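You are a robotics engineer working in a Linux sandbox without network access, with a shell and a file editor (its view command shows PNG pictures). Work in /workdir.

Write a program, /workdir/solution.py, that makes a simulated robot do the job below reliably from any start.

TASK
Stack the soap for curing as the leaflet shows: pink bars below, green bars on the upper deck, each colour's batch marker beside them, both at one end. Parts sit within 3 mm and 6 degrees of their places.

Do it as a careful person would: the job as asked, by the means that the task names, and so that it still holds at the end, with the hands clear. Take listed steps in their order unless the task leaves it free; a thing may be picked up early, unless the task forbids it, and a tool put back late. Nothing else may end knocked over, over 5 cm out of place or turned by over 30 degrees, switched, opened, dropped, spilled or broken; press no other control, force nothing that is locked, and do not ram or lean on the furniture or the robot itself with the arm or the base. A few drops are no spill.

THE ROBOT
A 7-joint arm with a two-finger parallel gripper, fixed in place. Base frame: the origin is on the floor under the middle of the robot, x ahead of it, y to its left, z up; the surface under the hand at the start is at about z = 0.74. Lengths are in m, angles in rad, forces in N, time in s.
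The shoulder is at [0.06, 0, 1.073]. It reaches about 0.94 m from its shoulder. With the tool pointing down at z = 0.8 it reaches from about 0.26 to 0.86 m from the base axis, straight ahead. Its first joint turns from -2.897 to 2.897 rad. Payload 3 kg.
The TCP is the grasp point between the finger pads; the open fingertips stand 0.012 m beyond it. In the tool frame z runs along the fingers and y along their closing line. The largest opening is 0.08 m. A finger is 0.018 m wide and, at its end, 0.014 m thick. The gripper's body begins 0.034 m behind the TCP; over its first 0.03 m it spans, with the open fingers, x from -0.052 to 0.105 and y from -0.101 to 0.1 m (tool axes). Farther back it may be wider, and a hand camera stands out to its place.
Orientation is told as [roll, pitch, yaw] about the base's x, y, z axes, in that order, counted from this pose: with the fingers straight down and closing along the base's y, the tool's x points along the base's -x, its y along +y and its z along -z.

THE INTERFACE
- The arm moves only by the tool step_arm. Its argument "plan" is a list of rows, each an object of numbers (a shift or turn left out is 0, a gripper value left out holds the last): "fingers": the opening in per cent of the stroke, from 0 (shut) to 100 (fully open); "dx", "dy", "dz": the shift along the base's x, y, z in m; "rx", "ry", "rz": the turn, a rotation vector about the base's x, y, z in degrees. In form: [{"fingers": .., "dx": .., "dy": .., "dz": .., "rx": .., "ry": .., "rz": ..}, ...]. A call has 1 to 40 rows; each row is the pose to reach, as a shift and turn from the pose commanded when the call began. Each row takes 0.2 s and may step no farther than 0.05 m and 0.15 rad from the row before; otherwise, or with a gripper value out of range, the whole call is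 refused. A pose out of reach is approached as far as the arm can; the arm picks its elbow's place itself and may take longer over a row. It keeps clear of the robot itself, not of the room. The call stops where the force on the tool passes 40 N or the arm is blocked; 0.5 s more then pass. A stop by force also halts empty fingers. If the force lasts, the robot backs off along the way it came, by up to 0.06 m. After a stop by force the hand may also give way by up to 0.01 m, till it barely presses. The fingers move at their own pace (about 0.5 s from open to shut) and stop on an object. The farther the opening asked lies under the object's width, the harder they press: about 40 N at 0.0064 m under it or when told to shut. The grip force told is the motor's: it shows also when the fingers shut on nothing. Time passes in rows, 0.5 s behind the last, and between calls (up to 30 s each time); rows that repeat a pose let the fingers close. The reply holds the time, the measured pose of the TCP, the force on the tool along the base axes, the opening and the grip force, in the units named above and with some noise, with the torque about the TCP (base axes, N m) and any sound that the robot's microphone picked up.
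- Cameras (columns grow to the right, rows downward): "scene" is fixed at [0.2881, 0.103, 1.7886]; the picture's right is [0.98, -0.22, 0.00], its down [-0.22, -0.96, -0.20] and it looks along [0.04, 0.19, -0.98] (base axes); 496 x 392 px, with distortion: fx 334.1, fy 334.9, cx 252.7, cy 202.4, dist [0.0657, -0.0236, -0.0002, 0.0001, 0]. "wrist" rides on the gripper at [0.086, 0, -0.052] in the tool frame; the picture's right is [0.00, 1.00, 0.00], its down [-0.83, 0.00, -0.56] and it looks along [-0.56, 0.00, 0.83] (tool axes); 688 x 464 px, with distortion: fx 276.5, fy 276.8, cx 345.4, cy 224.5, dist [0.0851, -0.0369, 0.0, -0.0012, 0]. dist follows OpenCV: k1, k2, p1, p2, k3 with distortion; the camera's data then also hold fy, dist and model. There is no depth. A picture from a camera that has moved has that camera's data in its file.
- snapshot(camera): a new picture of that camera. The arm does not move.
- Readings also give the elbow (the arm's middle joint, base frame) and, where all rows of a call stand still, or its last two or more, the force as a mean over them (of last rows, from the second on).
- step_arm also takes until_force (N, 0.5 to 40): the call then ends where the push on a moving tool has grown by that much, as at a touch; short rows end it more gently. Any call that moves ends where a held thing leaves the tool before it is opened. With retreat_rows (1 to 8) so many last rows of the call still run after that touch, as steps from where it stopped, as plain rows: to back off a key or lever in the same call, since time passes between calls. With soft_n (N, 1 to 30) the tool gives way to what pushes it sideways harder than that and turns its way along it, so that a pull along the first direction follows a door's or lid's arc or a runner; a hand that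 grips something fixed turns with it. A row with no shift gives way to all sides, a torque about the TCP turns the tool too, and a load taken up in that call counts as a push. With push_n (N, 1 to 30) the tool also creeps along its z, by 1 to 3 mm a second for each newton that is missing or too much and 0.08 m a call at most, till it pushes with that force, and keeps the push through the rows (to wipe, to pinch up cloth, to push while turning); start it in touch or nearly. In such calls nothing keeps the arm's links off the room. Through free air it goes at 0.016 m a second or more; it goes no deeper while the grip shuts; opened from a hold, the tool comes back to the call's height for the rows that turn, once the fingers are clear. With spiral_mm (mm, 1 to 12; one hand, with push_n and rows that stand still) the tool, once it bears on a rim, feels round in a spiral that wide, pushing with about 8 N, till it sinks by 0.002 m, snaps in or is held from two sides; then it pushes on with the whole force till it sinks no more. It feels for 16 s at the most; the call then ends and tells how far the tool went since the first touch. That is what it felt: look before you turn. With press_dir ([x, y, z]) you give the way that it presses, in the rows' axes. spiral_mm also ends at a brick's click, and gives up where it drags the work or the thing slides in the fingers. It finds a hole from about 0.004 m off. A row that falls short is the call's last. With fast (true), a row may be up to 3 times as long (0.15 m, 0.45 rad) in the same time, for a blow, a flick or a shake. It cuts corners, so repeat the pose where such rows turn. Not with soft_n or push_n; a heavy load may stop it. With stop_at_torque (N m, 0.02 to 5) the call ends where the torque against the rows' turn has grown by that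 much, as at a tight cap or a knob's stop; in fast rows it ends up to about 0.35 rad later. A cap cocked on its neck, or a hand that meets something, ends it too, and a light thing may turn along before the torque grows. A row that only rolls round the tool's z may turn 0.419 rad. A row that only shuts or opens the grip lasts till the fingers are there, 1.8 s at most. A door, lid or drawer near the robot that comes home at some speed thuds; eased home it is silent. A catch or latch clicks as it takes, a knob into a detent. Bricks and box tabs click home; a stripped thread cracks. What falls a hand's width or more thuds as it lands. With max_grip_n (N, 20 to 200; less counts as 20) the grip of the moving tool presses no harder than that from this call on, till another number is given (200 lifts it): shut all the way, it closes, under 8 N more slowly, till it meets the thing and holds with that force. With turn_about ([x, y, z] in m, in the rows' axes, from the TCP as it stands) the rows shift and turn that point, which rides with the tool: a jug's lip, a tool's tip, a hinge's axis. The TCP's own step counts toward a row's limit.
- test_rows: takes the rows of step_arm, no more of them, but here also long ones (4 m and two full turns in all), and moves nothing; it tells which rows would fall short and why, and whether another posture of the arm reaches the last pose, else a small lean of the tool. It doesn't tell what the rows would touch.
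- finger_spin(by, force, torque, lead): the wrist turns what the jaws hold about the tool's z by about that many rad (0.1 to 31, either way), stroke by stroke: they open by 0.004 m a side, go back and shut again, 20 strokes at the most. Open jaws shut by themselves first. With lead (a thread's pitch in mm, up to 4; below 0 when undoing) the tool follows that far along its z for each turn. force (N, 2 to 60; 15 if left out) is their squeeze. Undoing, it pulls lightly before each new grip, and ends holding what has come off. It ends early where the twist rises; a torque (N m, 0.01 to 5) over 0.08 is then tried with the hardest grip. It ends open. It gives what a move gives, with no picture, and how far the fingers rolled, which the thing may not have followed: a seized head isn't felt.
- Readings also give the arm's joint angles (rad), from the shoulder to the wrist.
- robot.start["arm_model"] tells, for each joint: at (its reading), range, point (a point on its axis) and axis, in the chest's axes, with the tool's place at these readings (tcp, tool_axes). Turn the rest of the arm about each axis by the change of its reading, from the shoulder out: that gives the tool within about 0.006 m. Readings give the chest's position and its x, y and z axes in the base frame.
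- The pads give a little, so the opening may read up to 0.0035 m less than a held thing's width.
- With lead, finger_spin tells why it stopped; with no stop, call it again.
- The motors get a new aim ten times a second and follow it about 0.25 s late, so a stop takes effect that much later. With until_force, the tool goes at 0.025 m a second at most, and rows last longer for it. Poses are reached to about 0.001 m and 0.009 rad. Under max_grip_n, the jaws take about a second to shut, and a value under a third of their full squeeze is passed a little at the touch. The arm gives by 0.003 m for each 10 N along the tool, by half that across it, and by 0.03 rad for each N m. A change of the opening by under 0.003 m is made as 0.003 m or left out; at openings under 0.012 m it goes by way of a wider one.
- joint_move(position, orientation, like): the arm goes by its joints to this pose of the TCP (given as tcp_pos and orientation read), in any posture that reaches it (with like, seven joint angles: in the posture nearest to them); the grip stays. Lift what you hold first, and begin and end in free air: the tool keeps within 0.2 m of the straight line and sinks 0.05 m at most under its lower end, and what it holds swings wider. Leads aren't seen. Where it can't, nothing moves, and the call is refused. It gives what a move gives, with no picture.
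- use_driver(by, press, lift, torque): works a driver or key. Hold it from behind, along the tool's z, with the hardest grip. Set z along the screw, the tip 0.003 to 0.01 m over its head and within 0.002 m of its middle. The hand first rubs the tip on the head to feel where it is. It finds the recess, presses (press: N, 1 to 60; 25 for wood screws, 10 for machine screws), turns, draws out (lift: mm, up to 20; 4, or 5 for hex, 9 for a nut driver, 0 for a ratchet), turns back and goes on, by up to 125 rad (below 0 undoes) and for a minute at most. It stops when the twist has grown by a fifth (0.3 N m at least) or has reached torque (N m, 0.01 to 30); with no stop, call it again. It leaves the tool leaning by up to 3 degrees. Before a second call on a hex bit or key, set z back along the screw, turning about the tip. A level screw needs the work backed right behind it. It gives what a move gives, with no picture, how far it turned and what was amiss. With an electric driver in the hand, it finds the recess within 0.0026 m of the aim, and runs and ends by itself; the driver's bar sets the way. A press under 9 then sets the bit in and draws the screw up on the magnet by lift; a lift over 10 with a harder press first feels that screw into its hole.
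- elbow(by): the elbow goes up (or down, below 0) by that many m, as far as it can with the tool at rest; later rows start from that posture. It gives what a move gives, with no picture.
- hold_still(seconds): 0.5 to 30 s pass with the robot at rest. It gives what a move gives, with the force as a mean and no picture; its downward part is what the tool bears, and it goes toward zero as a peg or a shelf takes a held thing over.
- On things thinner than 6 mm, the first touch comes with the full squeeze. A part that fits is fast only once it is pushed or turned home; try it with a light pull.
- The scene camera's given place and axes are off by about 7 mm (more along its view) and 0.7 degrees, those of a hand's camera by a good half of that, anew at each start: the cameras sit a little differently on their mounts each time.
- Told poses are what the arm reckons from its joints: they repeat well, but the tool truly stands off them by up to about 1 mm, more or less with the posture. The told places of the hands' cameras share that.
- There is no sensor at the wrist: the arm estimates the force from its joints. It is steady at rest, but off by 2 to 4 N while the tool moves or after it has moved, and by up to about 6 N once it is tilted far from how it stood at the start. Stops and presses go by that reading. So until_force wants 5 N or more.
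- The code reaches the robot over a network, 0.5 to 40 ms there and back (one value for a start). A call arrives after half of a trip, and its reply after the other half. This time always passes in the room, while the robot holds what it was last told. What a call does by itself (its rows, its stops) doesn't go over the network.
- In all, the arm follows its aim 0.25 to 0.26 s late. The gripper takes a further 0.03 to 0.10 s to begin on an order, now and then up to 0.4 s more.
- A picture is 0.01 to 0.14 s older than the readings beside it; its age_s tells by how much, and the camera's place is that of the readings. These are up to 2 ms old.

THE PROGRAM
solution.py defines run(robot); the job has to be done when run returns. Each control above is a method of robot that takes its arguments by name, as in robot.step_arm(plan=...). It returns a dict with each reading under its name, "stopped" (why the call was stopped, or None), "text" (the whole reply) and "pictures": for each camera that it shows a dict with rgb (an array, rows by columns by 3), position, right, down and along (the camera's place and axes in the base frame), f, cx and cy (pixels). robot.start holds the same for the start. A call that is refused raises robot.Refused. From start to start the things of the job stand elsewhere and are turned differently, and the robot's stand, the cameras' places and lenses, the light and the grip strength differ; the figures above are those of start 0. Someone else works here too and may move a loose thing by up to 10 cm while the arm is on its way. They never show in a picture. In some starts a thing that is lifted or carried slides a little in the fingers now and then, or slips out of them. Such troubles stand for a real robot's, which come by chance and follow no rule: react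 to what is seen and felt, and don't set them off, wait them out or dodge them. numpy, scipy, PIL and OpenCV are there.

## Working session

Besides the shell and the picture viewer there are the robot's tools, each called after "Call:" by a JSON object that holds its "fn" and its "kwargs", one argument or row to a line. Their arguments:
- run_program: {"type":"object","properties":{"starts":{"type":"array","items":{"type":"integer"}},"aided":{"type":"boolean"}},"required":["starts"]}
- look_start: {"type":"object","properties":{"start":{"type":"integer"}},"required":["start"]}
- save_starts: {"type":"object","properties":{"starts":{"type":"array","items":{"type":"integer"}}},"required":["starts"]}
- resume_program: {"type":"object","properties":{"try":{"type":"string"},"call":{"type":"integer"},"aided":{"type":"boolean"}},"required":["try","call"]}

Start 0 reads:
clock: 0.0
tcp_pos: [0.4025, 0.2611, 1.0246]
orientation: [0.0, 0.0, 0.0]
force: [0.0, 0.0, 0.0]
moment: [0.0, 0.0, 0.0]
width: 0.08
finger_force: 0.0
joint angles: [0.651, -0.293, 0.0, 2.519, 0.0, 0.916, 0.651]
elbow: [0.0499, -0.008, 1.399]
chest position: [0.0, 0.0, 1.073]
chest axes: [[1.0, -0.0002, 0.0], [0.0002, 1.0, 0.0], [0.0, 0.0, 1.0]]
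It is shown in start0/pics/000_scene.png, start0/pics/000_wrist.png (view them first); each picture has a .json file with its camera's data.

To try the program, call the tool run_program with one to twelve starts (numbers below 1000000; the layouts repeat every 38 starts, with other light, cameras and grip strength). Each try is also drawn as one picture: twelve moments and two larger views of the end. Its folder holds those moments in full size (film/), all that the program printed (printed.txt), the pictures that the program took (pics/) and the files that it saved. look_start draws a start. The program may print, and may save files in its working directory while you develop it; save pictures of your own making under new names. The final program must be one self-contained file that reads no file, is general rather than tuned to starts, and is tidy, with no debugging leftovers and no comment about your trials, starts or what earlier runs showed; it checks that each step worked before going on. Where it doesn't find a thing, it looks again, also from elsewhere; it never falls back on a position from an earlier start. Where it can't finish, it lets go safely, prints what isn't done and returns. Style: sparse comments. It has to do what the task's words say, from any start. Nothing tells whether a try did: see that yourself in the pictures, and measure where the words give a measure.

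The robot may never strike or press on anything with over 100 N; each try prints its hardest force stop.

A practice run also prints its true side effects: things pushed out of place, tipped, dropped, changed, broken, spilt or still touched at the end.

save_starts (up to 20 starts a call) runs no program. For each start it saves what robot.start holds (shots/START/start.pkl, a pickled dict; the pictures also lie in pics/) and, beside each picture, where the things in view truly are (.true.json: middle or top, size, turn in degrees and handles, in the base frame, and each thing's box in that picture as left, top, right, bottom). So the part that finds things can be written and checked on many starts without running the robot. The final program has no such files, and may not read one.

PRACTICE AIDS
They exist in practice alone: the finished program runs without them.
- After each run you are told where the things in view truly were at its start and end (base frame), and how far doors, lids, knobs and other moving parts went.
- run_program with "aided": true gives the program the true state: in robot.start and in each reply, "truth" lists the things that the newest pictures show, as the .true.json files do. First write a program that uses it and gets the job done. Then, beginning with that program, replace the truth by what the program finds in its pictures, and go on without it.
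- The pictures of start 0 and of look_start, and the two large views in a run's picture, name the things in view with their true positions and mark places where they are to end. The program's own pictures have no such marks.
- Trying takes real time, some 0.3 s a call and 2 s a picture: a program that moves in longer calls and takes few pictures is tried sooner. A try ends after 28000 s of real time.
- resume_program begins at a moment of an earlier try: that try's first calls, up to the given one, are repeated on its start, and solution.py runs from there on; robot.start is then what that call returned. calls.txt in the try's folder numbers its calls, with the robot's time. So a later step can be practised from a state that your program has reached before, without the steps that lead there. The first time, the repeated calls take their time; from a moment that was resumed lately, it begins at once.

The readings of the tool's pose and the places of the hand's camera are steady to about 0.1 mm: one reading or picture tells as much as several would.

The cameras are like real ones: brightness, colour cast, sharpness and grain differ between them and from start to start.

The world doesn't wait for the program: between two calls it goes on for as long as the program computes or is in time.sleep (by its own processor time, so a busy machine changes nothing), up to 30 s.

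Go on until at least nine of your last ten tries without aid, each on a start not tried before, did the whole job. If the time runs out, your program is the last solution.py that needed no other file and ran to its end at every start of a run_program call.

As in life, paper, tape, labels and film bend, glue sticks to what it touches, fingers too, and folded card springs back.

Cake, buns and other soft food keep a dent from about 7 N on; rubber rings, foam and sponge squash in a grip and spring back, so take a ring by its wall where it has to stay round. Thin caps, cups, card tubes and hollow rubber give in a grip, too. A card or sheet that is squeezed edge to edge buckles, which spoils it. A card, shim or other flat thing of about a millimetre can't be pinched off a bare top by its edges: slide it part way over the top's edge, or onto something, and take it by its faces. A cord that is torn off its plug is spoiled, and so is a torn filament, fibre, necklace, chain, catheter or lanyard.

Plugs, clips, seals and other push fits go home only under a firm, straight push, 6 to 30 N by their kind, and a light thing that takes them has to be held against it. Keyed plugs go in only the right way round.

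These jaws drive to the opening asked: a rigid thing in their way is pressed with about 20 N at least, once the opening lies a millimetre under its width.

```bash
cd /workdir; ls -laR . | head -50; cat start0/pics/*.json
```

```text
.:
total 16
drwxr-xr-x  4 agent agent 4096 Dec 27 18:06 .
drwxr-xr-x 22 root  root  4096 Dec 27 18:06 ..
drwxr-xr-x  2 agent agent 4096 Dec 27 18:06 pics
drwxr-xr-x  3 agent agent 4096 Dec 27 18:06 start0

./pics:
total 8
drwxr-xr-x 2 agent agent 4096 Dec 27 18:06 .
drwxr-xr-x 4 agent agent 4096 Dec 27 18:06 ..

./start0:
total 12
drwxr-xr-x 3 agent agent 4096 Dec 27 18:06 .
drwxr-xr-x 4 agent agent 4096 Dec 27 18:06 ..
drwxr-xr-x 2 agent agent 4096 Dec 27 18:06 pics

./start0/pics:
total 836
drwxr-xr-x 2 agent agent   4096 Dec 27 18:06 .
drwxr-xr-x 3 agent agent   4096 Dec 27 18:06 ..
-rw-r--r-- 1 agent agent    275 Jan  1  1970 000_scene.json
-rw-r--r-- 1 agent agent 326142 Jan  1  1970 000_scene.png
-rw-r--r-- 1 agent agent    271 Jan  1  1970 000_wrist.json
-rw-r--r-- 1 agent agent 510789 Jan  1  1970 000_wrist.png
{"position": [0.2881, 0.103, 1.7886], "right": [0.9752, -0.2212, 0.0], "down": [-0.2168, -0.9559, -0.1979], "along": [0.0438, 0.193, -0.9802], "f": 334.1, "cx": 252.7, "cy": 202.4, "fy": 334.9, "dist": [0.0657, -0.0236, -0.0002, 0.0001, 0], "model": "radial", "age_s": 0.037}{"position": [0.3154, 0.2613, 1.0762], "right": [0.0004, 1.0, -0.0003], "down": [0.828, -0.0002, 0.5607], "along": [0.5607, -0.0004, -0.828], "f": 276.5, "cx": 345.4, "cy": 224.5, "fy": 276.8, "dist": [0.0851, -0.0369, 0.0, -0.0012, 0], "model": "radial", "age_s": 0.036}
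```

View /workdir/start0/pics/000_scene.png

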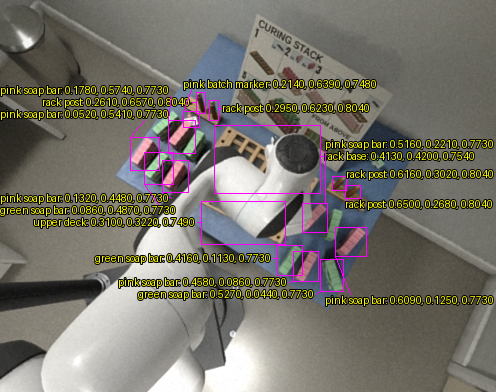

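View /workdir/start0/pics/000_wrist.png

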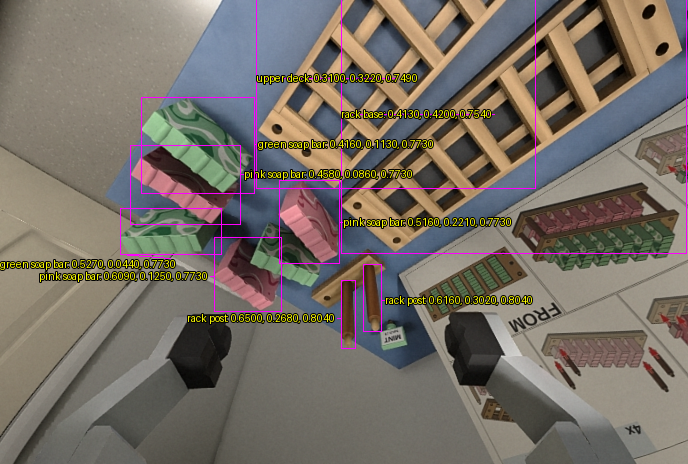

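Call:
{"fn": "save_starts", "kwargs": {
  "starts": [0,1,2,3,4,5,6,7,8,9,10,11,12,13,14,15,16,17,18,19]
}}

```text
shots/0: start.pkl, pics/000_scene.true.json, pics/000_wrist.true.json
shots/1: start.pkl, pics/000_scene.true.json, pics/000_wrist.true.json
shots/2: start.pkl, pics/000_scene.true.json, pics/000_wrist.true.json
shots/3: start.pkl, pics/000_scene.true.json, pics/000_wrist.true.json
shots/4: start.pkl, pics/000_scene.true.json, pics/000_wrist.true.json
shots/5: start.pkl, pics/000_scene.true.json, pics/000_wrist.true.json
shots/6: start.pkl, pics/000_scene.true.json, pics/000_wrist.true.json
shots/7: start.pkl, pics/000_scene.true.json, pics/000_wrist.true.json
shots/8: start.pkl, pics/000_scene.true.json, pics/000_wrist.true.json
shots/9: start.pkl, pics/000_scene.true.json, pics/000_wrist.true.json
shots/10: start.pkl, pics/000_scene.true.json, pics/000_wrist.true.json
shots/11: start.pkl, pics/000_scene.true.json, pics/000_wrist.true.json
shots/12: start.pkl, pics/000_scene.true.json, pics/000_wrist.true.json
shots/13: start.pkl, pics/000_scene.true.json, pics/000_wrist.true.json
shots/14: start.pkl, pics/000_scene.true.json, pics/000_wrist.true.json
shots/15: start.pkl, pics/000_scene.true.json, pics/000_wrist.true.json
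shots/16: start.pkl, pics/000_scene.true.json, pics/000_wrist.true.json
shots/17: start.pkl, pics/000_scene.true.json, pics/000_wrist.true.json
shots/18: start.pkl, pics/000_scene.true.json, pics/000_wrist.true.json
shots/19: start.pkl, pics/000_scene.true.json, pics/000_wrist.true.json
```

```bash
cd /workdir; nproc; free -g; python3 -c "
import numpy, scipy, cv2, PIL,sys; print(sys.version, numpy.__version__, scipy.__version__, cv2.__version__, PIL.__version__)"; pip list 2>/dev/null | head -50
```

```text
2
               total        used        free      shared  buff/cache   available
Mem:               3           0           3           0           0           3
Swap:              0           0           0
3.13.15 (main, Aug  5 2026, 12:25:43) [GCC 15.3.0] 2.3.5 1.16.1 4.12.0 12.3.0
```

```bash
cd /workdir; ls shots/0 shots/0/pics; cat shots/0/pics/000_scene.true.json; echo; cat shots/0/pics/000_wrist.true.json; python3 -c "
import pickle
s=pickle.load(open('shots/0/start.pkl','rb'))
for k,v in s.items():
    if k!='pictures': print(k,v)
for k,v in s['pictures'].items():
    print(k,{a:(b if a!='rgb' else b.shape) for a,b in v.items()})
"
```

```text
shots/0:
pics
start.pkl

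shots/0/pics:
000_scene.json
000_scene.png
000_scene.true.json
000_wrist.json
000_wrist.png
000_wrist.true.json
{"time_s": 0.0, "things": [{"name": "rack base", "centre": [0.413, 0.42, 0.754], "size": [0.344, 0.11, 0.028], "yaw": -45.0, "tilt": 0, "foot_top_z": [0.74, 0.768], "box": [214, 125, 320, 193]}, {"name": "upper deck", "centre": [0.31, 0.322, 0.749], "size": [0.344, 0.11, 0.018], "yaw": -41.0, "tilt": 0, "foot_top_z": [0.74, 0.758], "box": [201, 201, 285, 244]}, {"name": "rack post", "centre": [0.295, 0.623, 0.804], "size": [0.018, 0.018, 0.121], "yaw": 45.0, "tilt": 0, "foot_top_z": [0.743, 0.864], "box": [209, 100, 218, 120]}, {"name": "rack post", "centre": [0.261, 0.657, 0.804], "size": [0.018, 0.018, 0.121], "yaw": 45.0, "tilt": 0, "foot_top_z": [0.743, 0.864], "box": [196, 92, 205, 113]}, {"name": "rack post", "centre": [0.616, 0.302, 0.804], "size": [0.018, 0.018, 0.121], "yaw": 45.0, "tilt": 0, "foot_top_z": [0.743, 0.864], "box": [332, 176, 346, 190]}, {"name": "rack post", "centre": [0.65, 0.268, 0.804], "size": [0.018, 0.018, 0.121], "yaw": 45.0, "tilt": 0, "foot_top_z": [0.743, 0.864], "box": [345, 185, 360, 198]}, {"name": "pink soap bar", "centre": [0.132, 0.448, 0.773], "size": [0.088, 0.026, 0.066], "yaw": -132.0, "tilt": 0, "foot_top_z": [0.74, 0.806], "box": [162, 160, 188, 192]}, {"name": "pink soap bar", "centre": [0.052, 0.541, 0.773], "size": [0.088, 0.026, 0.066], "yaw": 48.0, "tilt": 0, "foot_top_z": [0.74, 0.806], "box": [130, 137, 159, 170]}, {"name": "pink soap bar", "centre": [0.458, 0.086, 0.773], "size": [0.088, 0.026, 0.066], "yaw": -134.0, "tilt": 0, "foot_top_z": [0.74, 0.806], "box": [293, 251, 318, 281]}, {"name": "pink soap bar", "centre": [0.178, 0.574, 0.773], "size": [0.088, 0.026, 0.066], "yaw": 41.0, "tilt": 0, "foot_top_z":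 [0.74, 0.806], "box": [168, 120, 195, 153]}, {"name": "pink soap bar", "centre": [0.516, 0.221, 0.773], "size": [0.088, 0.026, 0.066], "yaw": 32.0, "tilt": 0, "foot_top_z": [0.74, 0.806], "box": [302, 203, 327, 232]}, {"name": "pink soap bar", "centre": [0.609, 0.125, 0.773], "size": [0.088, 0.026, 0.066], "yaw": 34.0, "tilt": 0, "foot_top_z": [0.74, 0.806], "box": [335, 227, 366, 256]}, {"name": "pink batch marker", "centre": [0.214, 0.639, 0.748], "size": [0.044, 0.018, 0.051], "yaw": 0.0, "tilt": 95, "foot_top_z": [0.737, 0.759], "box": [183, 111, 199, 127]}, {"name": "green soap bar", "centre": [0.086, 0.487, 0.773], "size": [0.088, 0.026, 0.066], "yaw": 42.0, "tilt": 0, "foot_top_z": [0.74, 0.806], "box": [144, 152, 173, 184]}, {"name": "green soap bar", "centre": [0.416, 0.113, 0.773], "size": [0.088, 0.026, 0.066], "yaw": 41.0, "tilt": 0, "foot_top_z": [0.74, 0.806], "box": [277, 245, 302, 275]}, {"name": "green soap bar", "centre": [0.527, 0.044, 0.773], "size": [0.088, 0.026, 0.066], "yaw": 92.0, "tilt": 0, "foot_top_z": [0.74, 0.806], "box": [320, 259, 343, 291]}]}
{"time_s": 0.0, "things": [{"name": "rack base", "centre": [0.413, 0.42, 0.754], "size": [0.344, 0.11, 0.028], "yaw": -45.0, "tilt": 0, "foot_top_z": [0.74, 0.768], "box": [341, -30, 686, 253]}, {"name": "upper deck", "centre": [0.31, 0.322, 0.749], "size": [0.344, 0.11, 0.018], "yaw": -41.0, "tilt": 0, "foot_top_z": [0.74, 0.758], "box": [256, -31, 535, 188]}, {"name": "rack post", "centre": [0.295, 0.623, 0.804], "size": [0.018, 0.018, 0.121], "yaw": 45.0, "tilt": 0, "foot_top_z": [0.743, 0.864]}, {"name": "rack post", "centre": [0.261, 0.657, 0.804], "size": [0.018, 0.018, 0.121], "yaw": 45.0, "tilt": 0, "foot_top_z": [0.743, 0.864]}, {"name": "rack post", "centre": [0.616, 0.302, 0.804], "size":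 [0.018, 0.018, 0.121], "yaw": 45.0, "tilt": 0, "foot_top_z": [0.743, 0.864], "box": [363, 264, 381, 331]}, {"name": "rack post", "centre": [0.65, 0.268, 0.804], "size": [0.018, 0.018, 0.121], "yaw": 45.0, "tilt": 0, "foot_top_z": [0.743, 0.864], "box": [341, 280, 355, 348]}, {"name": "pink soap bar", "centre": [0.132, 0.448, 0.773], "size": [0.088, 0.026, 0.066], "yaw": -132.0, "tilt": 0, "foot_top_z": [0.74, 0.806]}, {"name": "pink soap bar", "centre": [0.052, 0.541, 0.773], "size": [0.088, 0.026, 0.066], "yaw": 48.0, "tilt": 0, "foot_top_z": [0.74, 0.806]}, {"name": "pink soap bar", "centre": [0.458, 0.086, 0.773], "size": [0.088, 0.026, 0.066], "yaw": -134.0, "tilt": 0, "foot_top_z": [0.74, 0.806], "box": [130, 145, 240, 224]}, {"name": "pink soap bar", "centre": [0.178, 0.574, 0.773], "size": [0.088, 0.026, 0.066], "yaw": 41.0, "tilt": 0, "foot_top_z": [0.74, 0.806]}, {"name": "pink soap bar", "centre": [0.516, 0.221, 0.773], "size": [0.088, 0.026, 0.066], "yaw": 32.0, "tilt": 0, "foot_top_z": [0.74, 0.806], "box": [279, 180, 339, 263]}, {"name": "pink soap bar", "centre": [0.609, 0.125, 0.773], "size": [0.088, 0.026, 0.066], "yaw": 34.0, "tilt": 0, "foot_top_z": [0.74, 0.806], "box": [214, 237, 281, 311]}, {"name": "pink batch marker", "centre": [0.214, 0.639, 0.748], "size": [0.044, 0.018, 0.051], "yaw": 0.0, "tilt": 95, "foot_top_z": [0.737, 0.759]}, {"name": "green soap bar", "centre": [0.086, 0.487, 0.773], "size": [0.088, 0.026, 0.066], "yaw": 42.0, "tilt": 0, "foot_top_z": [0.74, 0.806]}, {"name": "green soap bar", "centre": [0.416, 0.113, 0.773], "size": [0.088, 0.026, 0.066], "yaw": 41.0, "tilt": 0, "foot_top_z": [0.74, 0.806], "box": [141, 97, 254, 193]}, {"name": "green soap bar", "centre": [0.527, 0.044, 0.773], "size": [0.088, 0.026, 0.066], "yaw": 92.0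, "tilt": 0, "foot_top_z": [0.74, 0.806], "box": [120, 208, 221, 254]}]}stopped None
text clock: 0.0
tcp_pos: [0.4025, 0.2611, 1.0246]
orientation: [0.0, 0.0, 0.0]
force: [0.0, 0.0, 0.0]
moment: [0.0, 0.0, 0.0]
width: 0.08
finger_force: 0.0
joint angles: [0.651, -0.293, 0.0, 2.519, 0.0, 0.916, 0.651]
elbow: [0.0499, -0.008, 1.399]
chest position: [0.0, 0.0, 1.073]
chest axes: [[1.0, -0.0002, 0.0], [0.0002, 1.0, 0.0], [0.0, 0.0, 1.0]]
clock 0.0
tcp_pos [0.4025, 0.2611, 1.0246]
orientation [0.0, 0.0, 0.0]
force [0.0, 0.0, 0.0]
moment [0.0, 0.0, 0.0]
width 0.08
finger_force 0.0
joint angles [0.651, -0.293, 0.0, 2.519, 0.0, 0.916, 0.651]
elbow [0.0499, -0.008, 1.399]
chest position [0.0, 0.0, 1.073]
chest axes [[1.0, -0.0002, 0.0], [0.0002, 1.0, 0.0], [0.0, 0.0, 1.0]]
arm_model {'at': [0.65101, -0.29356, 0.00052, 2.51764, 0.00017, 0.91717, 0.65171], 'range': [[-2.86234, 2.86234], [-1.72788, 1.72788], [-2.86234, 2.86234], [0.10472, 3.03687], [-2.86234, 2.86234], [-0.57596, 3.12414], [-3.64774, 2.07694]], 'point': [[0.06, 0.0, 0.0], [0.06, 0.0, 0.0], [-0.0127, -0.0554, 0.3025], [0.05, -0.0075, 0.3264], [0.3324, 0.2078, 0.1585], [0.3324, 0.2078, 0.1585], [0.4024, 0.2612, 0.0515]], 'axis': [[0.0, 0.0, 1.0], [-0.606, 0.7954, 0.0], [-0.2302, -0.1754, 0.9572], [-0.6064, 0.7951, -0.0001], [0.6315, 0.4815, -0.6078], [-0.6063, 0.7952, 0.0], [0.0003, 0.0002, -1.0]], 'slides': [False, False, False, False, False, False, False], 'tcp': [0.4024, 0.2612, -0.0485], 'tool_axes': [[-1.0, 0.0003, -0.0003], [0.0003, 1.0, 0.0002], [0.0003, 0.0002, -1.0]]}
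scene {'position': array([0.2881, 0.103 , 1.7886]), 'right': array([ 0.9752, -0.2212,  0.    ]), 'down': array([-0.2168, -0.9559, -0.1979]), 'along': array([ 0.0438,  0.193 , -0.9802]), 'f': 334.1, 'cx': 252.7, 'cy': 202.4, 'fy': 334.9, 'dist': array([ 0.0657, -0.0236, -0.0002,  0.0001,  0.    ]), 'model': 'radial', 'age_s': 0.037, 'rgb': (392, 496, 3)}
wrist {'position': array([0.3154, 0.2613, 1.0762]), 'right': array([ 4.e-04,  1.e+00, -3.e-04]), 'down': array([ 8.280e-01, -2.000e-04,  5.607e-01]), 'along': array([ 5.607e-01, -4.000e-04, -8.280e-01]), 'f': 276.5, 'cx': 345.4, 'cy': 224.5, 'fy': 276.8, 'dist': array([ 0.0851, -0.0369,  0.    , -0.0012,  0.    ]), 'model': 'radial', 'age_s': 0.036, 'rgb': (464, 688, 3)}
```

```bash
cd /workdir; mkdir -p v; python3 -c "
import cv2, numpy as np
ims=[cv2.imread(f'shots/{i}/pics/000_scene.png') for i in range(20)]
print([i.shape for i in ims])
ims=[cv2.resize(i,(496,392)) for i in ims]
cv2.imwrite('v/sc.png',np.vstack([np.hstack(ims[r*4:r*4+4]) for r in range(3)]))
ims=[cv2.imread(f'shots/{i}/pics/000_wrist.png') for i in range(20)]
print([i.shape for i in ims])
ims=[cv2.resize(i,(688,464)) for i in ims]
cv2.imwrite('v/wr.png',np.vstack([np.hstack(ims[r*3:r*3+3]) for r in range(3)]))
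"
```

```text
[(392, 496, 3), (392, 496, 3), (392, 496, 3), (392, 496, 3), (392, 496, 3), (392, 496, 3), (392, 496, 3), (392, 496, 3), (392, 496, 3), (392, 496, 3), (392, 496, 3), (392, 496, 3), (392, 496, 3), (392, 496, 3), (392, 496, 3), (392, 496, 3), (392, 496, 3), (392, 496, 3), (392, 496, 3), (392, 496, 3)]
[(464, 688, 3), (464, 688, 3), (464, 688, 3), (464, 688, 3), (464, 688, 3), (464, 688, 3), (464, 688, 3), (464, 688, 3), (464, 688, 3), (464, 688, 3), (464, 688, 3), (464, 688, 3), (464, 688, 3), (464, 688, 3), (464, 688, 3), (464, 688, 3), (464, 688, 3), (464, 688, 3), (464, 688, 3), (464, 688, 3)]
```

View /workdir/v/sc.png

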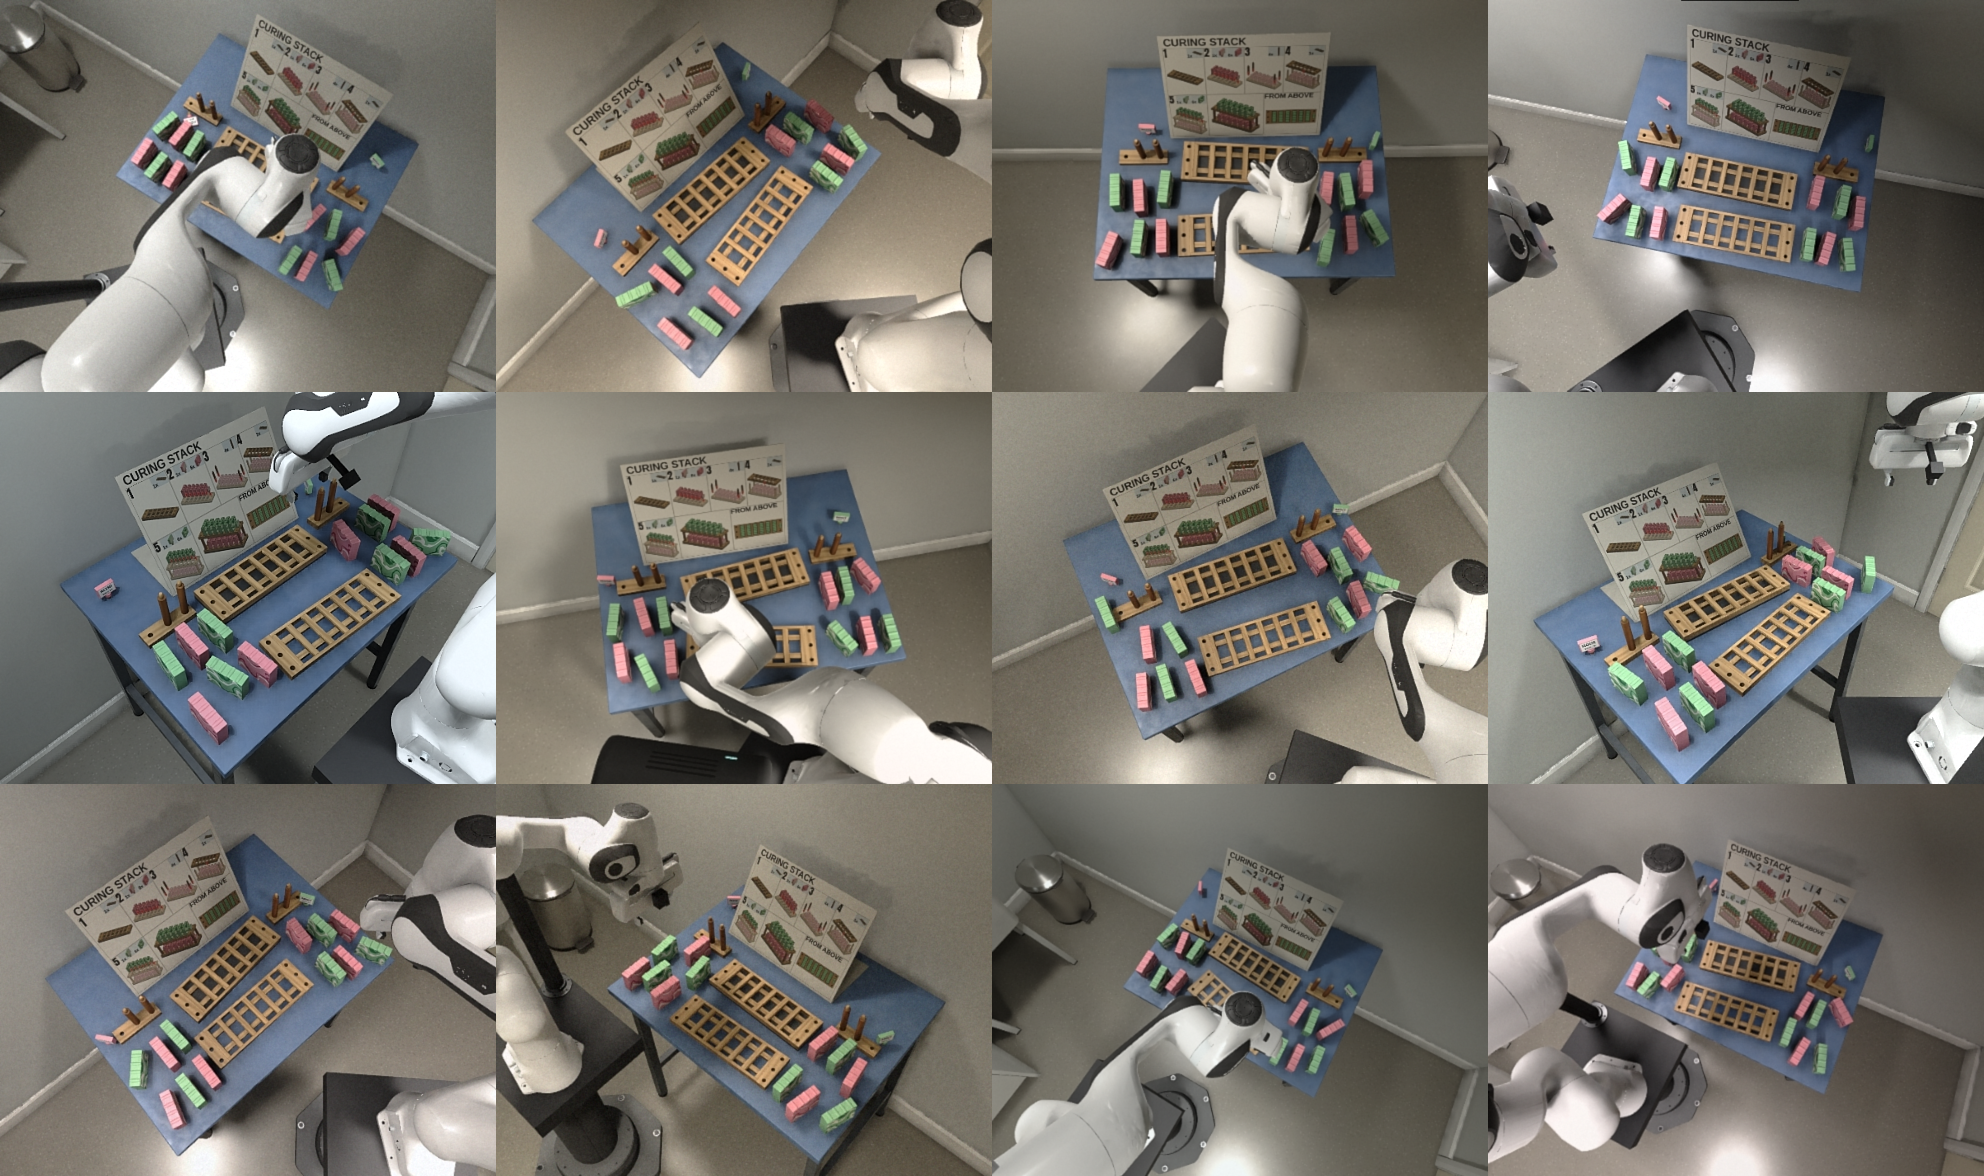

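View /workdir/v/wr.png

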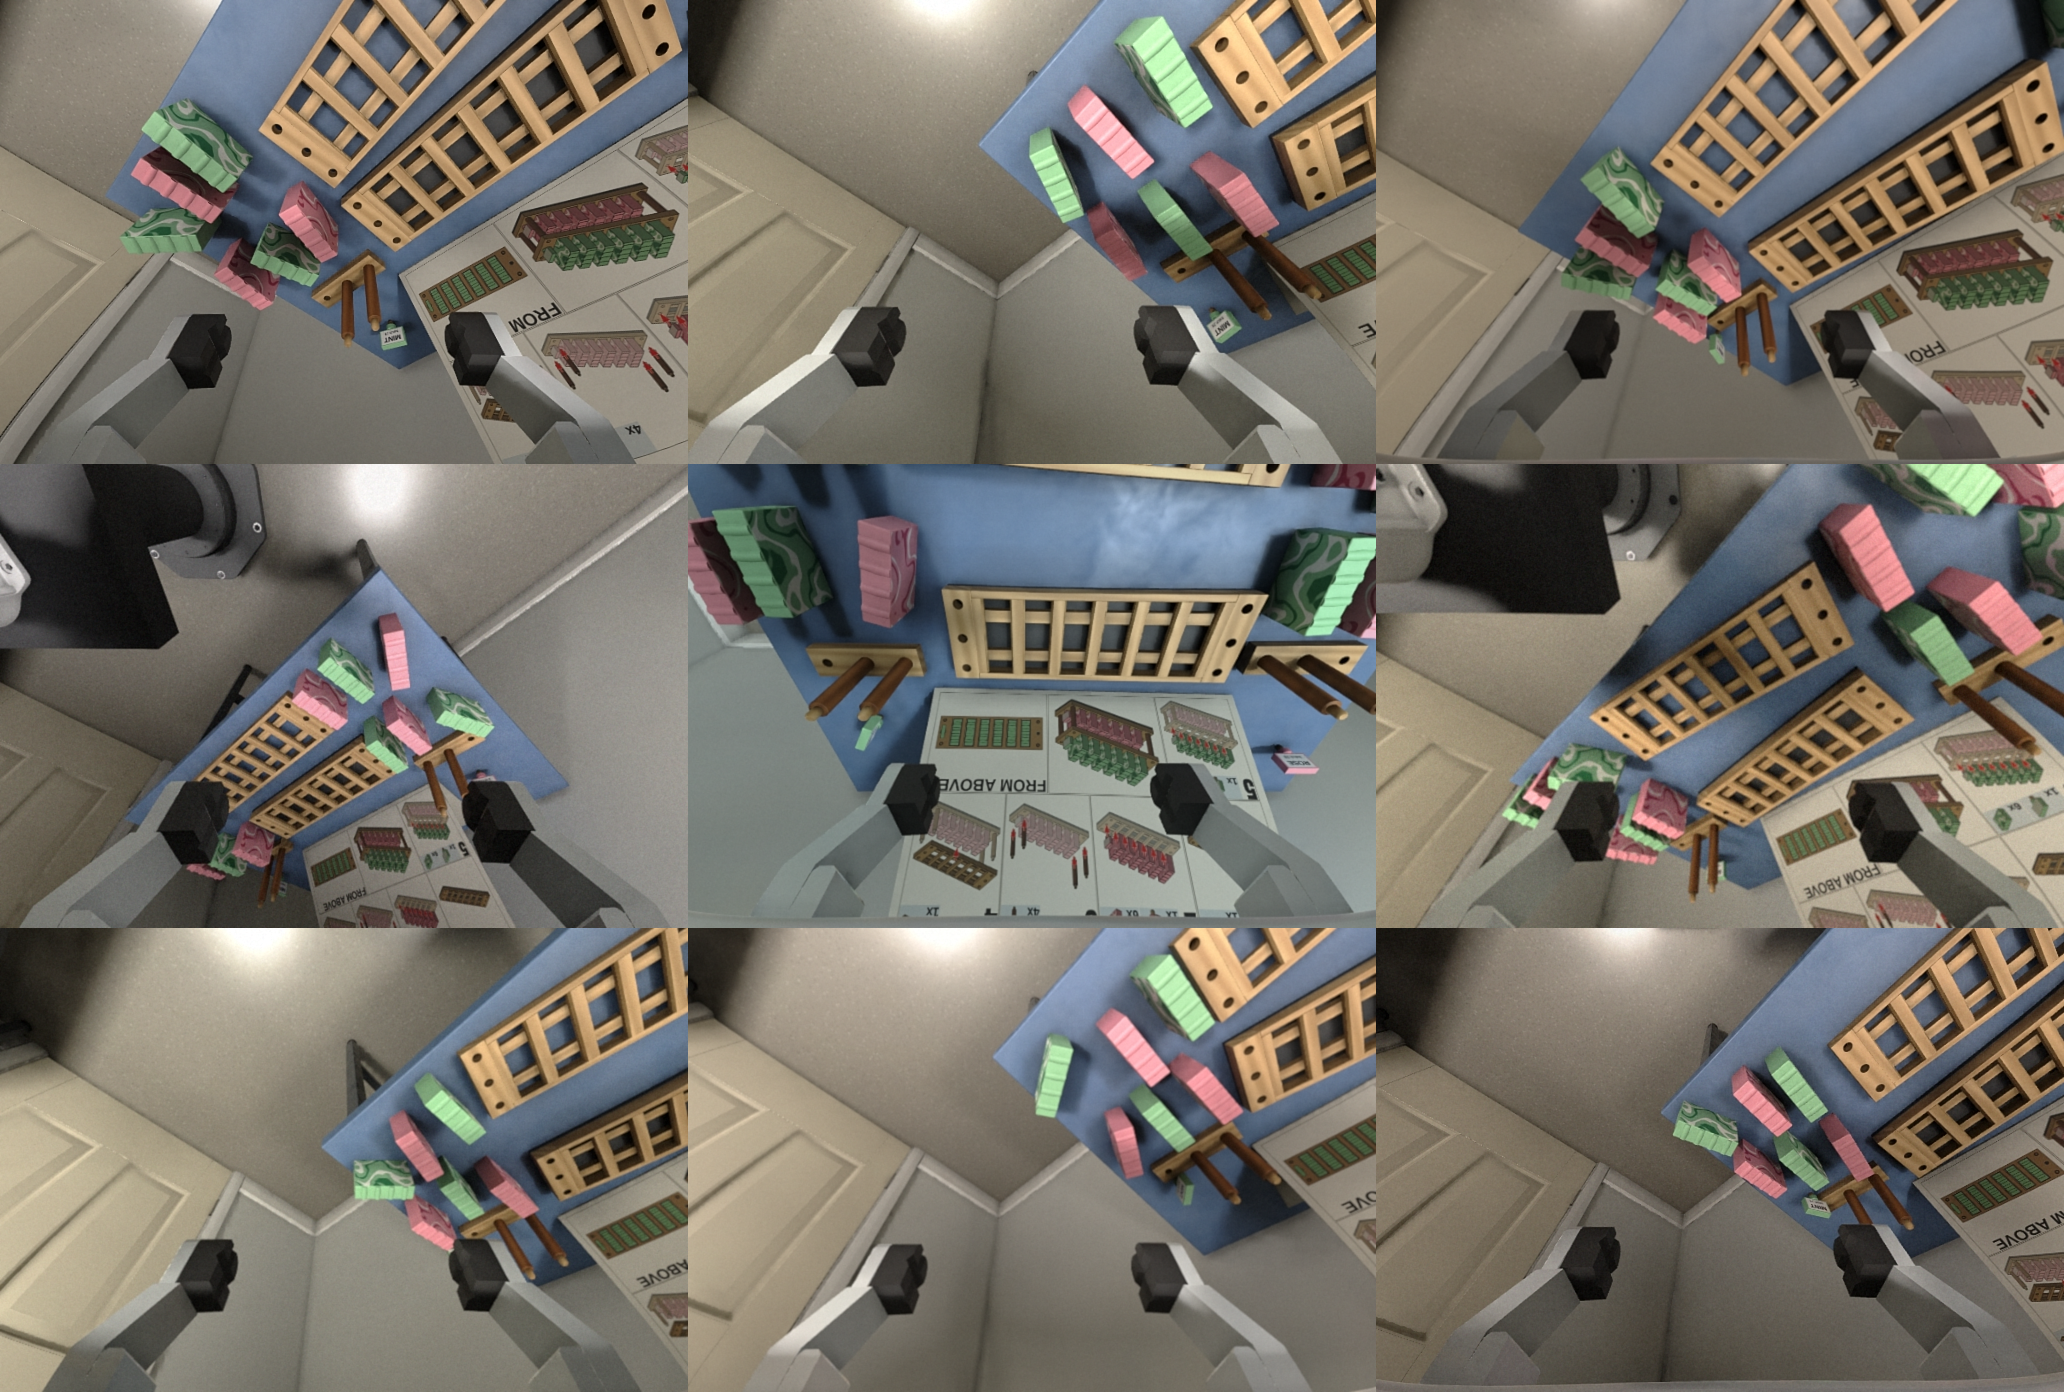

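```bash
cd /workdir; cat > tl.py <<'E'
import json,numpy as np,pickle,sys
for i in range(20):
    s=pickle.load(open(f'shots/{i}/start.pkl','rb'))
    T={}
    for c in ('scene','wrist'):
        for t in json.load(open(f'shots/{i}/pics/000_{c}.true.json'))['things']:
            T[(t['name'],tuple(t['centre']))]=t
    T=list(T.values())
    b=[t for t in T if t['name']=='rack base']
    print('START',i,s['tcp_pos'],np.round(s['orientation'],2),s['joint angles'], 'n',len(T), s['chest position'])
    if not b: continue
    b=b[0]; a=np.radians(b['yaw']); R=np.array([[np.cos(a),np.sin(a)],[-np.sin(a),np.cos(a)]])
    print('  base',b['centre'],b['yaw'], 'robot at', np.round(R@(-np.array(b['centre'][:2])),3))
    if i<int(sys.argv[1]):
      for t in T:
        print('    ',t['name'],np.round(R@(np.array(t['centre'][:2])-b['centre'][:2]),3),t['centre'][2],t['size'],(t['yaw']-b['yaw']+180)%360-180,t['tilt'],t['foot_top_z'], {k:v for k,v in t.items() if k not in('name','centre','size','yaw','tilt','foot_top_z','box')} or '')
E
python3 tl.py 3
```

```text
START 0 [0.4025, 0.2611, 1.0246] [0. 0. 0.] [0.651, -0.293, 0.0, 2.519, 0.0, 0.916, 0.651] n 16 [0.0, 0.0, 1.073]
  base [0.413, 0.42, 0.754] -45.0 robot at [ 0.005 -0.589]
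     rack base [0. 0.] 0.754 [0.344, 0.11, 0.028] 0.0 0 [0.74, 0.768] 
     upper deck [-0.004 -0.142] 0.749 [0.344, 0.11, 0.018] 4.0 0 [0.74, 0.758] 
     rack post [-0.227  0.06 ] 0.804 [0.018, 0.018, 0.121] 90.0 0 [0.743, 0.864] 
     rack post [-0.275  0.06 ] 0.804 [0.018, 0.018, 0.121] 90.0 0 [0.743, 0.864] 
     rack post [0.227 0.06 ] 0.804 [0.018, 0.018, 0.121] 90.0 0 [0.743, 0.864] 
     rack post [0.275 0.06 ] 0.804 [0.018, 0.018, 0.121] 90.0 0 [0.743, 0.864] 
     pink soap bar [-0.218 -0.179] 0.773 [0.088, 0.026, 0.066] -87.0 0 [0.74, 0.806] 
     pink soap bar [-0.341 -0.17 ] 0.773 [0.088, 0.026, 0.066] 93.0 0 [0.74, 0.806] 
     pink soap bar [ 0.268 -0.204] 0.773 [0.088, 0.026, 0.066] -89.0 0 [0.74, 0.806] 
     pink soap bar [-0.275 -0.057] 0.773 [0.088, 0.026, 0.066] 86.0 0 [0.74, 0.806] 
     pink soap bar [ 0.214 -0.068] 0.773 [0.088, 0.026, 0.066] 77.0 0 [0.74, 0.806] 
     pink soap bar [ 0.347 -0.07 ] 0.773 [0.088, 0.026, 0.066] 79.0 0 [0.74, 0.806] 
     pink batch marker [-0.296  0.014] 0.748 [0.044, 0.018, 0.051] 45.0 95 [0.737, 0.759] 
     green soap bar [-0.279 -0.184] 0.773 [0.088, 0.026, 0.066] 87.0 0 [0.74, 0.806] 
     green soap bar [ 0.219 -0.215] 0.773 [0.088, 0.026, 0.066] 86.0 0 [0.74, 0.806] 
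     green soap bar [ 0.346 -0.185] 0.773 [0.088, 0.026, 0.066] 137.0 0 [0.74, 0.806] 
START 1 [0.5399, -0.0621, 1.0168] [ 0. -0.  0.] [0.328, -0.138, -0.45, 2.361, -0.075, 0.904, -0.072] n 16 [0.0, 0.0001, 1.0731]
  base [0.493, 0.373, 0.754] -50.0 robot at [-0.031 -0.617]
     rack base [0. 0.] 0.754 [0.344, 0.11, 0.028] 0.0 0 [0.74, 0.768] 
     upper deck [ 0.024 -0.164] 0.749 [0.344, 0.11, 0.018] 8.0 0 [0.74, 0.758] 
     rack post [-0.219  0.018] 0.804 [0.018, 0.018, 0.121] 95.0 0 [0.743, 0.864] 
     rack post [-0.267  0.014] 0.804 [0.018, 0.018, 0.121] 95.0 0 [0.743, 0.864] 
     rack post [0.233 0.057] 0.804 [0.018, 0.018, 0.121] 95.0 0 [0.743, 0.864] 
     rack post [0.281 0.062] 0.804 [0.018, 0.018, 0.121] 95.0 0 [0.743, 0.864] 
     pink soap bar [-0.19  -0.248] 0.773 [0.088, 0.026, 0.066] -86.0 0 [0.74, 0.806] 
     pink soap bar [-0.324 -0.219] 0.773 [0.088, 0.026, 0.066] 97.0 0 [0.74, 0.806] 
     pink soap bar [ 0.303 -0.189] 0.773 [0.088, 0.026, 0.066] 97.0 0 [0.74, 0.806] 
     pink soap bar [-0.258 -0.105] 0.773 [0.088, 0.026, 0.066] 97.0 0 [0.74, 0.806] 
     pink soap bar [ 0.233 -0.035] 0.773 [0.088, 0.026, 0.066] 96.0 0 [0.74, 0.806] 
     pink soap bar [ 0.37 -0.06] 0.773 [0.088, 0.026, 0.066] 88.0 0 [0.74, 0.806] 
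     pink batch marker [-0.307  0.097] 0.765 [0.044, 0.018, 0.051] 34.0 0 [0.74, 0.791] 
     green soap bar [-0.254 -0.25 ] 0.773 [0.088, 0.026, 0.066] 99.0 0 [0.74, 0.806] 
     green soap bar [ 0.24  -0.203] 0.773 [0.088, 0.026, 0.066] 94.0 0 [0.74, 0.806] 
     green soap bar [ 0.372 -0.185] 0.773 [0.088, 0.026, 0.066] 76.0 0 [0.74, 0.806] 
START 2 [0.4244, 0.235, 1.01] [0. 0. 0.] [0.567, -0.262, 0.005, 2.529, 0.002, 0.876, 0.571] n 16 [-0.0, 0.0001, 1.0731]
  base [0.511, 0.44, 0.754] -49.0 robot at [-0.003 -0.674]
     rack base [0. 0.] 0.754 [0.344, 0.11, 0.028] 0.0 0 [0.74, 0.768] 
     upper deck [ 0.006 -0.193] 0.749 [0.344, 0.11, 0.018] 6.0 0 [0.74, 0.758] 
     rack post [-0.233  0.011] 0.804 [0.018, 0.018, 0.121] 94.0 0 [0.743, 0.864] 
     rack post [-0.281  0.007] 0.804 [0.018, 0.018, 0.121] 94.0 0 [0.743, 0.864] 
     rack post [0.22  0.042] 0.804 [0.018, 0.018, 0.121] 94.0 0 [0.743, 0.864] 
     rack post [0.268 0.046] 0.804 [0.018, 0.018, 0.121] 94.0 0 [0.743, 0.864] 
     pink soap bar [-0.202 -0.223] 0.773 [0.088, 0.026, 0.066] 96.0 0 [0.74, 0.806] 
     pink soap bar [-0.335 -0.264] 0.773 [0.088, 0.026, 0.066] 74.0 0 [0.74, 0.806] 
     pink soap bar [ 0.283 -0.186] 0.773 [0.088, 0.026, 0.066] 95.0 0 [0.74, 0.806] 
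     pink soap bar [-0.272 -0.12 ] 0.773 [0.088, 0.026, 0.066] 99.0 0 [0.74, 0.806] 
     pink soap bar [ 0.22 -0.07] 0.773 [0.088, 0.026, 0.066] 85.0 0 [0.74, 0.806] 
     pink soap bar [ 0.325 -0.032] 0.773 [0.088, 0.026, 0.066] 91.0 0 [0.74, 0.806] 
     pink batch marker [-0.275  0.081] 0.765 [0.044, 0.018, 0.051] -180.0 0 [0.74, 0.791] 
     green soap bar [-0.262 -0.23 ] 0.773 [0.088, 0.026, 0.066] 89.0 0 [0.74, 0.806] 
     green soap bar [ 0.222 -0.225] 0.773 [0.088, 0.026, 0.066] 80.0 0 [0.74, 0.806] 
     green soap bar [ 0.345 -0.166] 0.773 [0.088, 0.026, 0.066] -60.0 0 [0.74, 0.806] 
START 3 [0.0517, 0.4928, 1.0821] [0. 0. 0.] [1.028, -0.199, 0.534, 2.234, 0.113, 1.082, 1.499] n 16 [0.0, -0.0001, 1.0731]
  base [0.492, 0.443, 0.754] -45.0 robot at [-0.035 -0.661]
START 4 [0.5081, -0.1025, 1.0158] [0. 0. 0.] [0.171, -0.208, -0.389, 2.438, -0.099, 0.899, -0.148] n 16 [-0.0, -0.0002, 1.0729]
  base [0.564, -0.034, 0.754] -92.0 robot at [-0.014 -0.565]
START 5 [0.1336, 0.3588, 1.0143] [0. 0. 0.] [1.346, -0.49, 0.023, 2.719, 0.014, 0.915, 1.356] n 16 [0.0002, 0.0, 1.0731]
  base [0.397, 0.46, 0.754] -39.0 robot at [-0.019 -0.607]
START 6 [0.4104, 0.0554, 1.0581] [ 0.  0. -0.] [0.131, -0.593, 0.024, 2.676, 0.016, 1.061, 0.145] n 16 [-0.0001, -0.0002, 1.0729]
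  base [0.504, 0.511, 0.754] -50.0 robot at [ 0.067 -0.715]
START 7 [0.5167, 0.0357, 1.0772] [0. 0. 0.] [0.047, -0.272, 0.03, 2.353, 0.009, 1.061, 0.07] n 16 [0.0001, 0.0, 1.073]
  base [0.462, 0.459, 0.754] -55.0 robot at [ 0.111 -0.642]
START 8 [0.3894, 0.1133, 1.0741] [-0. -0.  0.] [0.375, -0.635, -0.038, 2.663, -0.03, 1.112, 0.353] n 16 [0.0, 0.0001, 1.073]
  base [0.438, 0.5, 0.754] -38.0 robot at [-0.037 -0.664]
START 9 [0.0929, 0.3853, 1.0606] [0. 0. 0.] [1.319, -0.49, 0.155, 2.587, 0.086, 1.042, 1.414] n 16 [0.0001, -0.0, 1.0729]
  base [0.349, 0.525, 0.754] -2.0 robot at [-0.33  -0.537]
START 10 [0.4376, -0.2092, 1.0145] [0. 0. 0.] [0.274, -0.379, -0.764, 2.517, -0.325, 0.93, -0.257] n 16 [0.0001, -0.0, 1.073]
  base [0.721, -0.091, 0.754] -95.0 robot at [-0.028 -0.726]
START 11 [0.1173, 0.4519, 1.071] [0. 0. 0.] [1.319, -0.276, 0.119, 2.37, 0.037, 1.044, 1.415] n 16 [-0.0001, 0.0002, 1.073]
  base [0.245, 0.554, 0.754] -170.0 robot at [0.337 0.503]
START 12 [0.1998, 0.4251, 1.0285] [0. 0. 0.] [1.243, -0.246, 0.01, 2.461, 0.003, 0.929, 1.25] n 16 [0.0002, 0.0, 1.073]
  base [0.428, 0.444, 0.754] -43.0 robot at [-0.01  -0.617]
START 13 [0.5099, -0.0659, 1.0739] [0. 0. 0.] [-0.112, -0.279, -0.033, 2.367, -0.01, 1.054, -0.138] n 16 [-0.0001, 0.0002, 1.0731]
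  base [0.485, 0.369, 0.754] -41.0 robot at [-0.124 -0.597]
START 14 [0.2567, 0.4945, 1.0514] [0. 0. 0.] [1.166, -0.024, 0.026, 2.152, 0.002, 1.014, 1.19] n 16 [0.0, -0.0, 1.0729]
  base [0.52, 0.31, 0.754] -52.0 robot at [-0.076 -0.601]
START 15 [0.0506, 0.525, 1.0769] [0. 0. 0.] [1.278, -0.075, 0.305, 2.138, 0.024, 1.073, 1.567] n 16 [0.0, 0.0, 1.073]
  base [0.398, 0.495, 0.754] -45.0 robot at [ 0.069 -0.631]
START 16 [0.4077, -0.0635, 1.0833] [0. 0. 0.] [-0.159, -0.623, -0.019, 2.63, -0.012, 1.136, -0.169] n 16 [0.0, -0.0, 1.0731]
  base [0.693, -0.047, 0.754] -93.0 robot at [-0.011 -0.695]
START 17 [0.4167, -0.0235, 1.0345] [0. 0. 0.] [-0.047, -0.553, -0.019, 2.71, -0.012, 0.984, -0.056] n 16 [-0.0001, 0.0, 1.0731]
  base [0.6, -0.01, 0.754] -97.0 robot at [ 0.063 -0.597]
START 18 [0.291, -0.3445, 1.048] [0. 0. 0.] [-0.96, -0.375, -0.019, 2.527, -0.009, 0.99, -0.974] n 16 [0.0001, -0.0002, 1.0729]
  base [0.567, -0.098, 0.754] -92.0 robot at [-0.078 -0.57 ]
START 19 [0.4017, 0.084, 1.0783] [0. 0. 0.] [0.234, -0.623, 0.005, 2.644, 0.003, 1.122, 0.237] n 16 [0.0001, -0.0, 1.073]
  base [0.476, 0.429, 0.754] -50.0 robot at [ 0.023 -0.64 ]
```

Call:
{"fn": "look_start", "kwargs": {
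  "start": 4
}}

```text
clock: 0.0
tcp_pos: [0.5081, -0.1025, 1.0158]
orientation: [0.0, 0.002, 0.0]
force: [0.0, 0.0, 0.0]
moment: [0.0, 0.0, 0.0]
width: 0.0799
finger_force: 0.1
joint angles: [0.171, -0.208, -0.389, 2.438, -0.099, 0.899, -0.148]
elbow: [0.075, -0.029, 1.398]
chest position: [-0.0, -0.0002, 1.0729]
chest axes: [[1.0, 0.0, 0.0], [0.0, 1.0, 0.0], [0.0, 0.0, 1.0]]
pictures: runs/002_start4/pics/000_scene.png, runs/002_start4/pics/000_wrist.png
```

View /workdir/runs/002_start4/pics/000_wrist.png

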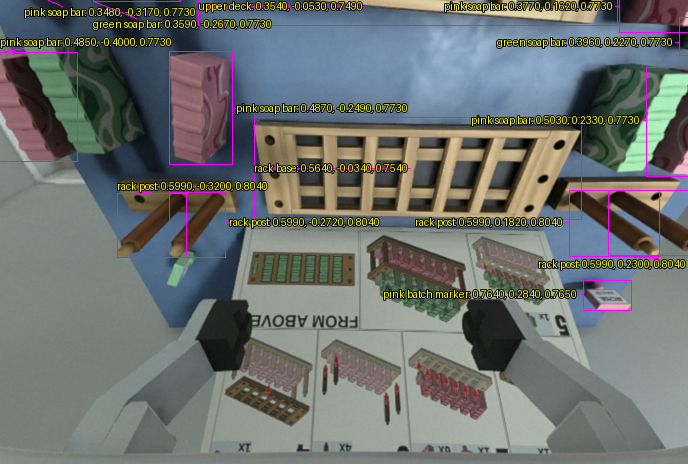

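View /workdir/runs/002_start4/pics/000_scene.png

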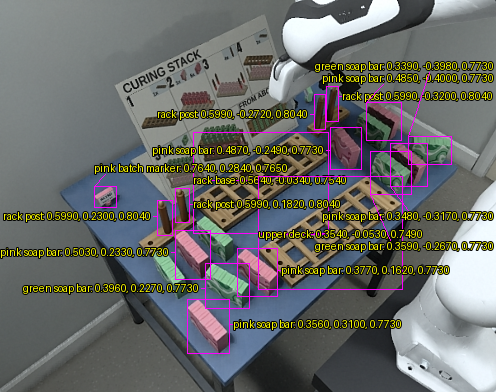

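```bash
cd /workdir; cat > lib0.py <<'E'
import numpy as np, pickle
from scipy.spatial.transform import Rotation as Rot
R0=np.diag([-1.,1,-1])
def Rof(o): return Rot.from_euler('xyz',o).as_matrix()@R0
class A:
    def __init__(s,robot):
        s.r=robot; s.last=robot.start; s.p=np.array(robot.start['tcp_pos']); s.R=Rof(robot.start['orientation']); s.n=0; s.log=[]
    def go(s,p,o=None,f=None,step=0.045,hold=0,**kw):
        p=np.array(p,float); R=s.R if o is None else Rof(np.radians(o))
        rv=Rot.from_matrix(R@s.R.T).as_rotvec(); d=p-s.p
        n=int(max(1,np.ceil(np.linalg.norm(d)/step),np.ceil(np.linalg.norm(rv)/0.14)))
        rows=[]
        for i in list(range(1,n+1))+[n]*hold:
            k=i/n; a=np.degrees(rv*k)
            row=dict(dx=d[0]*k,dy=d[1]*k,dz=d[2]*k,rx=a[0],ry=a[1],rz=a[2])
            if f is not None: row['fingers']=f
            rows.append({a:float(b) for a,b in row.items()})
        s.last=s.r.step_arm(plan=rows,**kw); s.p=p; s.R=R
        print('go',p,o,'->',s.last['tcp_pos'],s.last['orientation'],s.last['stopped'],list(s.last.get('pictures',{})),s.last['clock'],s.last['force'],s.last['width'])
        return s.last
    def snap(s,c='wrist'):
        r=s.r.snapshot(camera=c); s.log.append(r); return r
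    def save(s): pickle.dump(s.log,open('log.pkl','wb'))
E
cat lib0.py > solution.py; cat >> solution.py <<'E'
def run(robot):
    a=A(robot)
    print(a.go([0.55,-0.03,1.10],[0,-20,0])['text'])
    print(a.snap()['text'])
    a.go([0.62,-0.03,1.02],[0,-20,0]); a.snap()
    a.go([0.66,0.08,0.96],[0,-20,0]); a.snap()
    a.go([0.66,-0.15,0.96],[0,-20,0]); a.snap()
    a.go([0.60,-0.03,0.88],[0,-20,0]); a.snap()
    a.go([0.60,-0.15,0.90],[0,-20,0]); a.snap()
    a.go([0.58,0.08,0.90],[0,-20,0]); a.snap()
    a.go([0.5,-0.03,0.95],[0,20,0]); a.snap()
    a.go([0.5,0.1,0.88],[0,0,0]); a.snap()
    a.go([0.5,0.1,0.95],[0,0,0]);
    a.go([0.72,0.27,0.95],[0,0,0]); a.snap()
    a.go([0.72,0.28,0.83],[0,0,0]); a.snap()
    a.go([0.72,0.28,0.95],[0,0,0]);
    a.go([0.53,0.22,0.95],[0,0,0]); a.snap()
    a.save()
E
```

```text
(no output)
```

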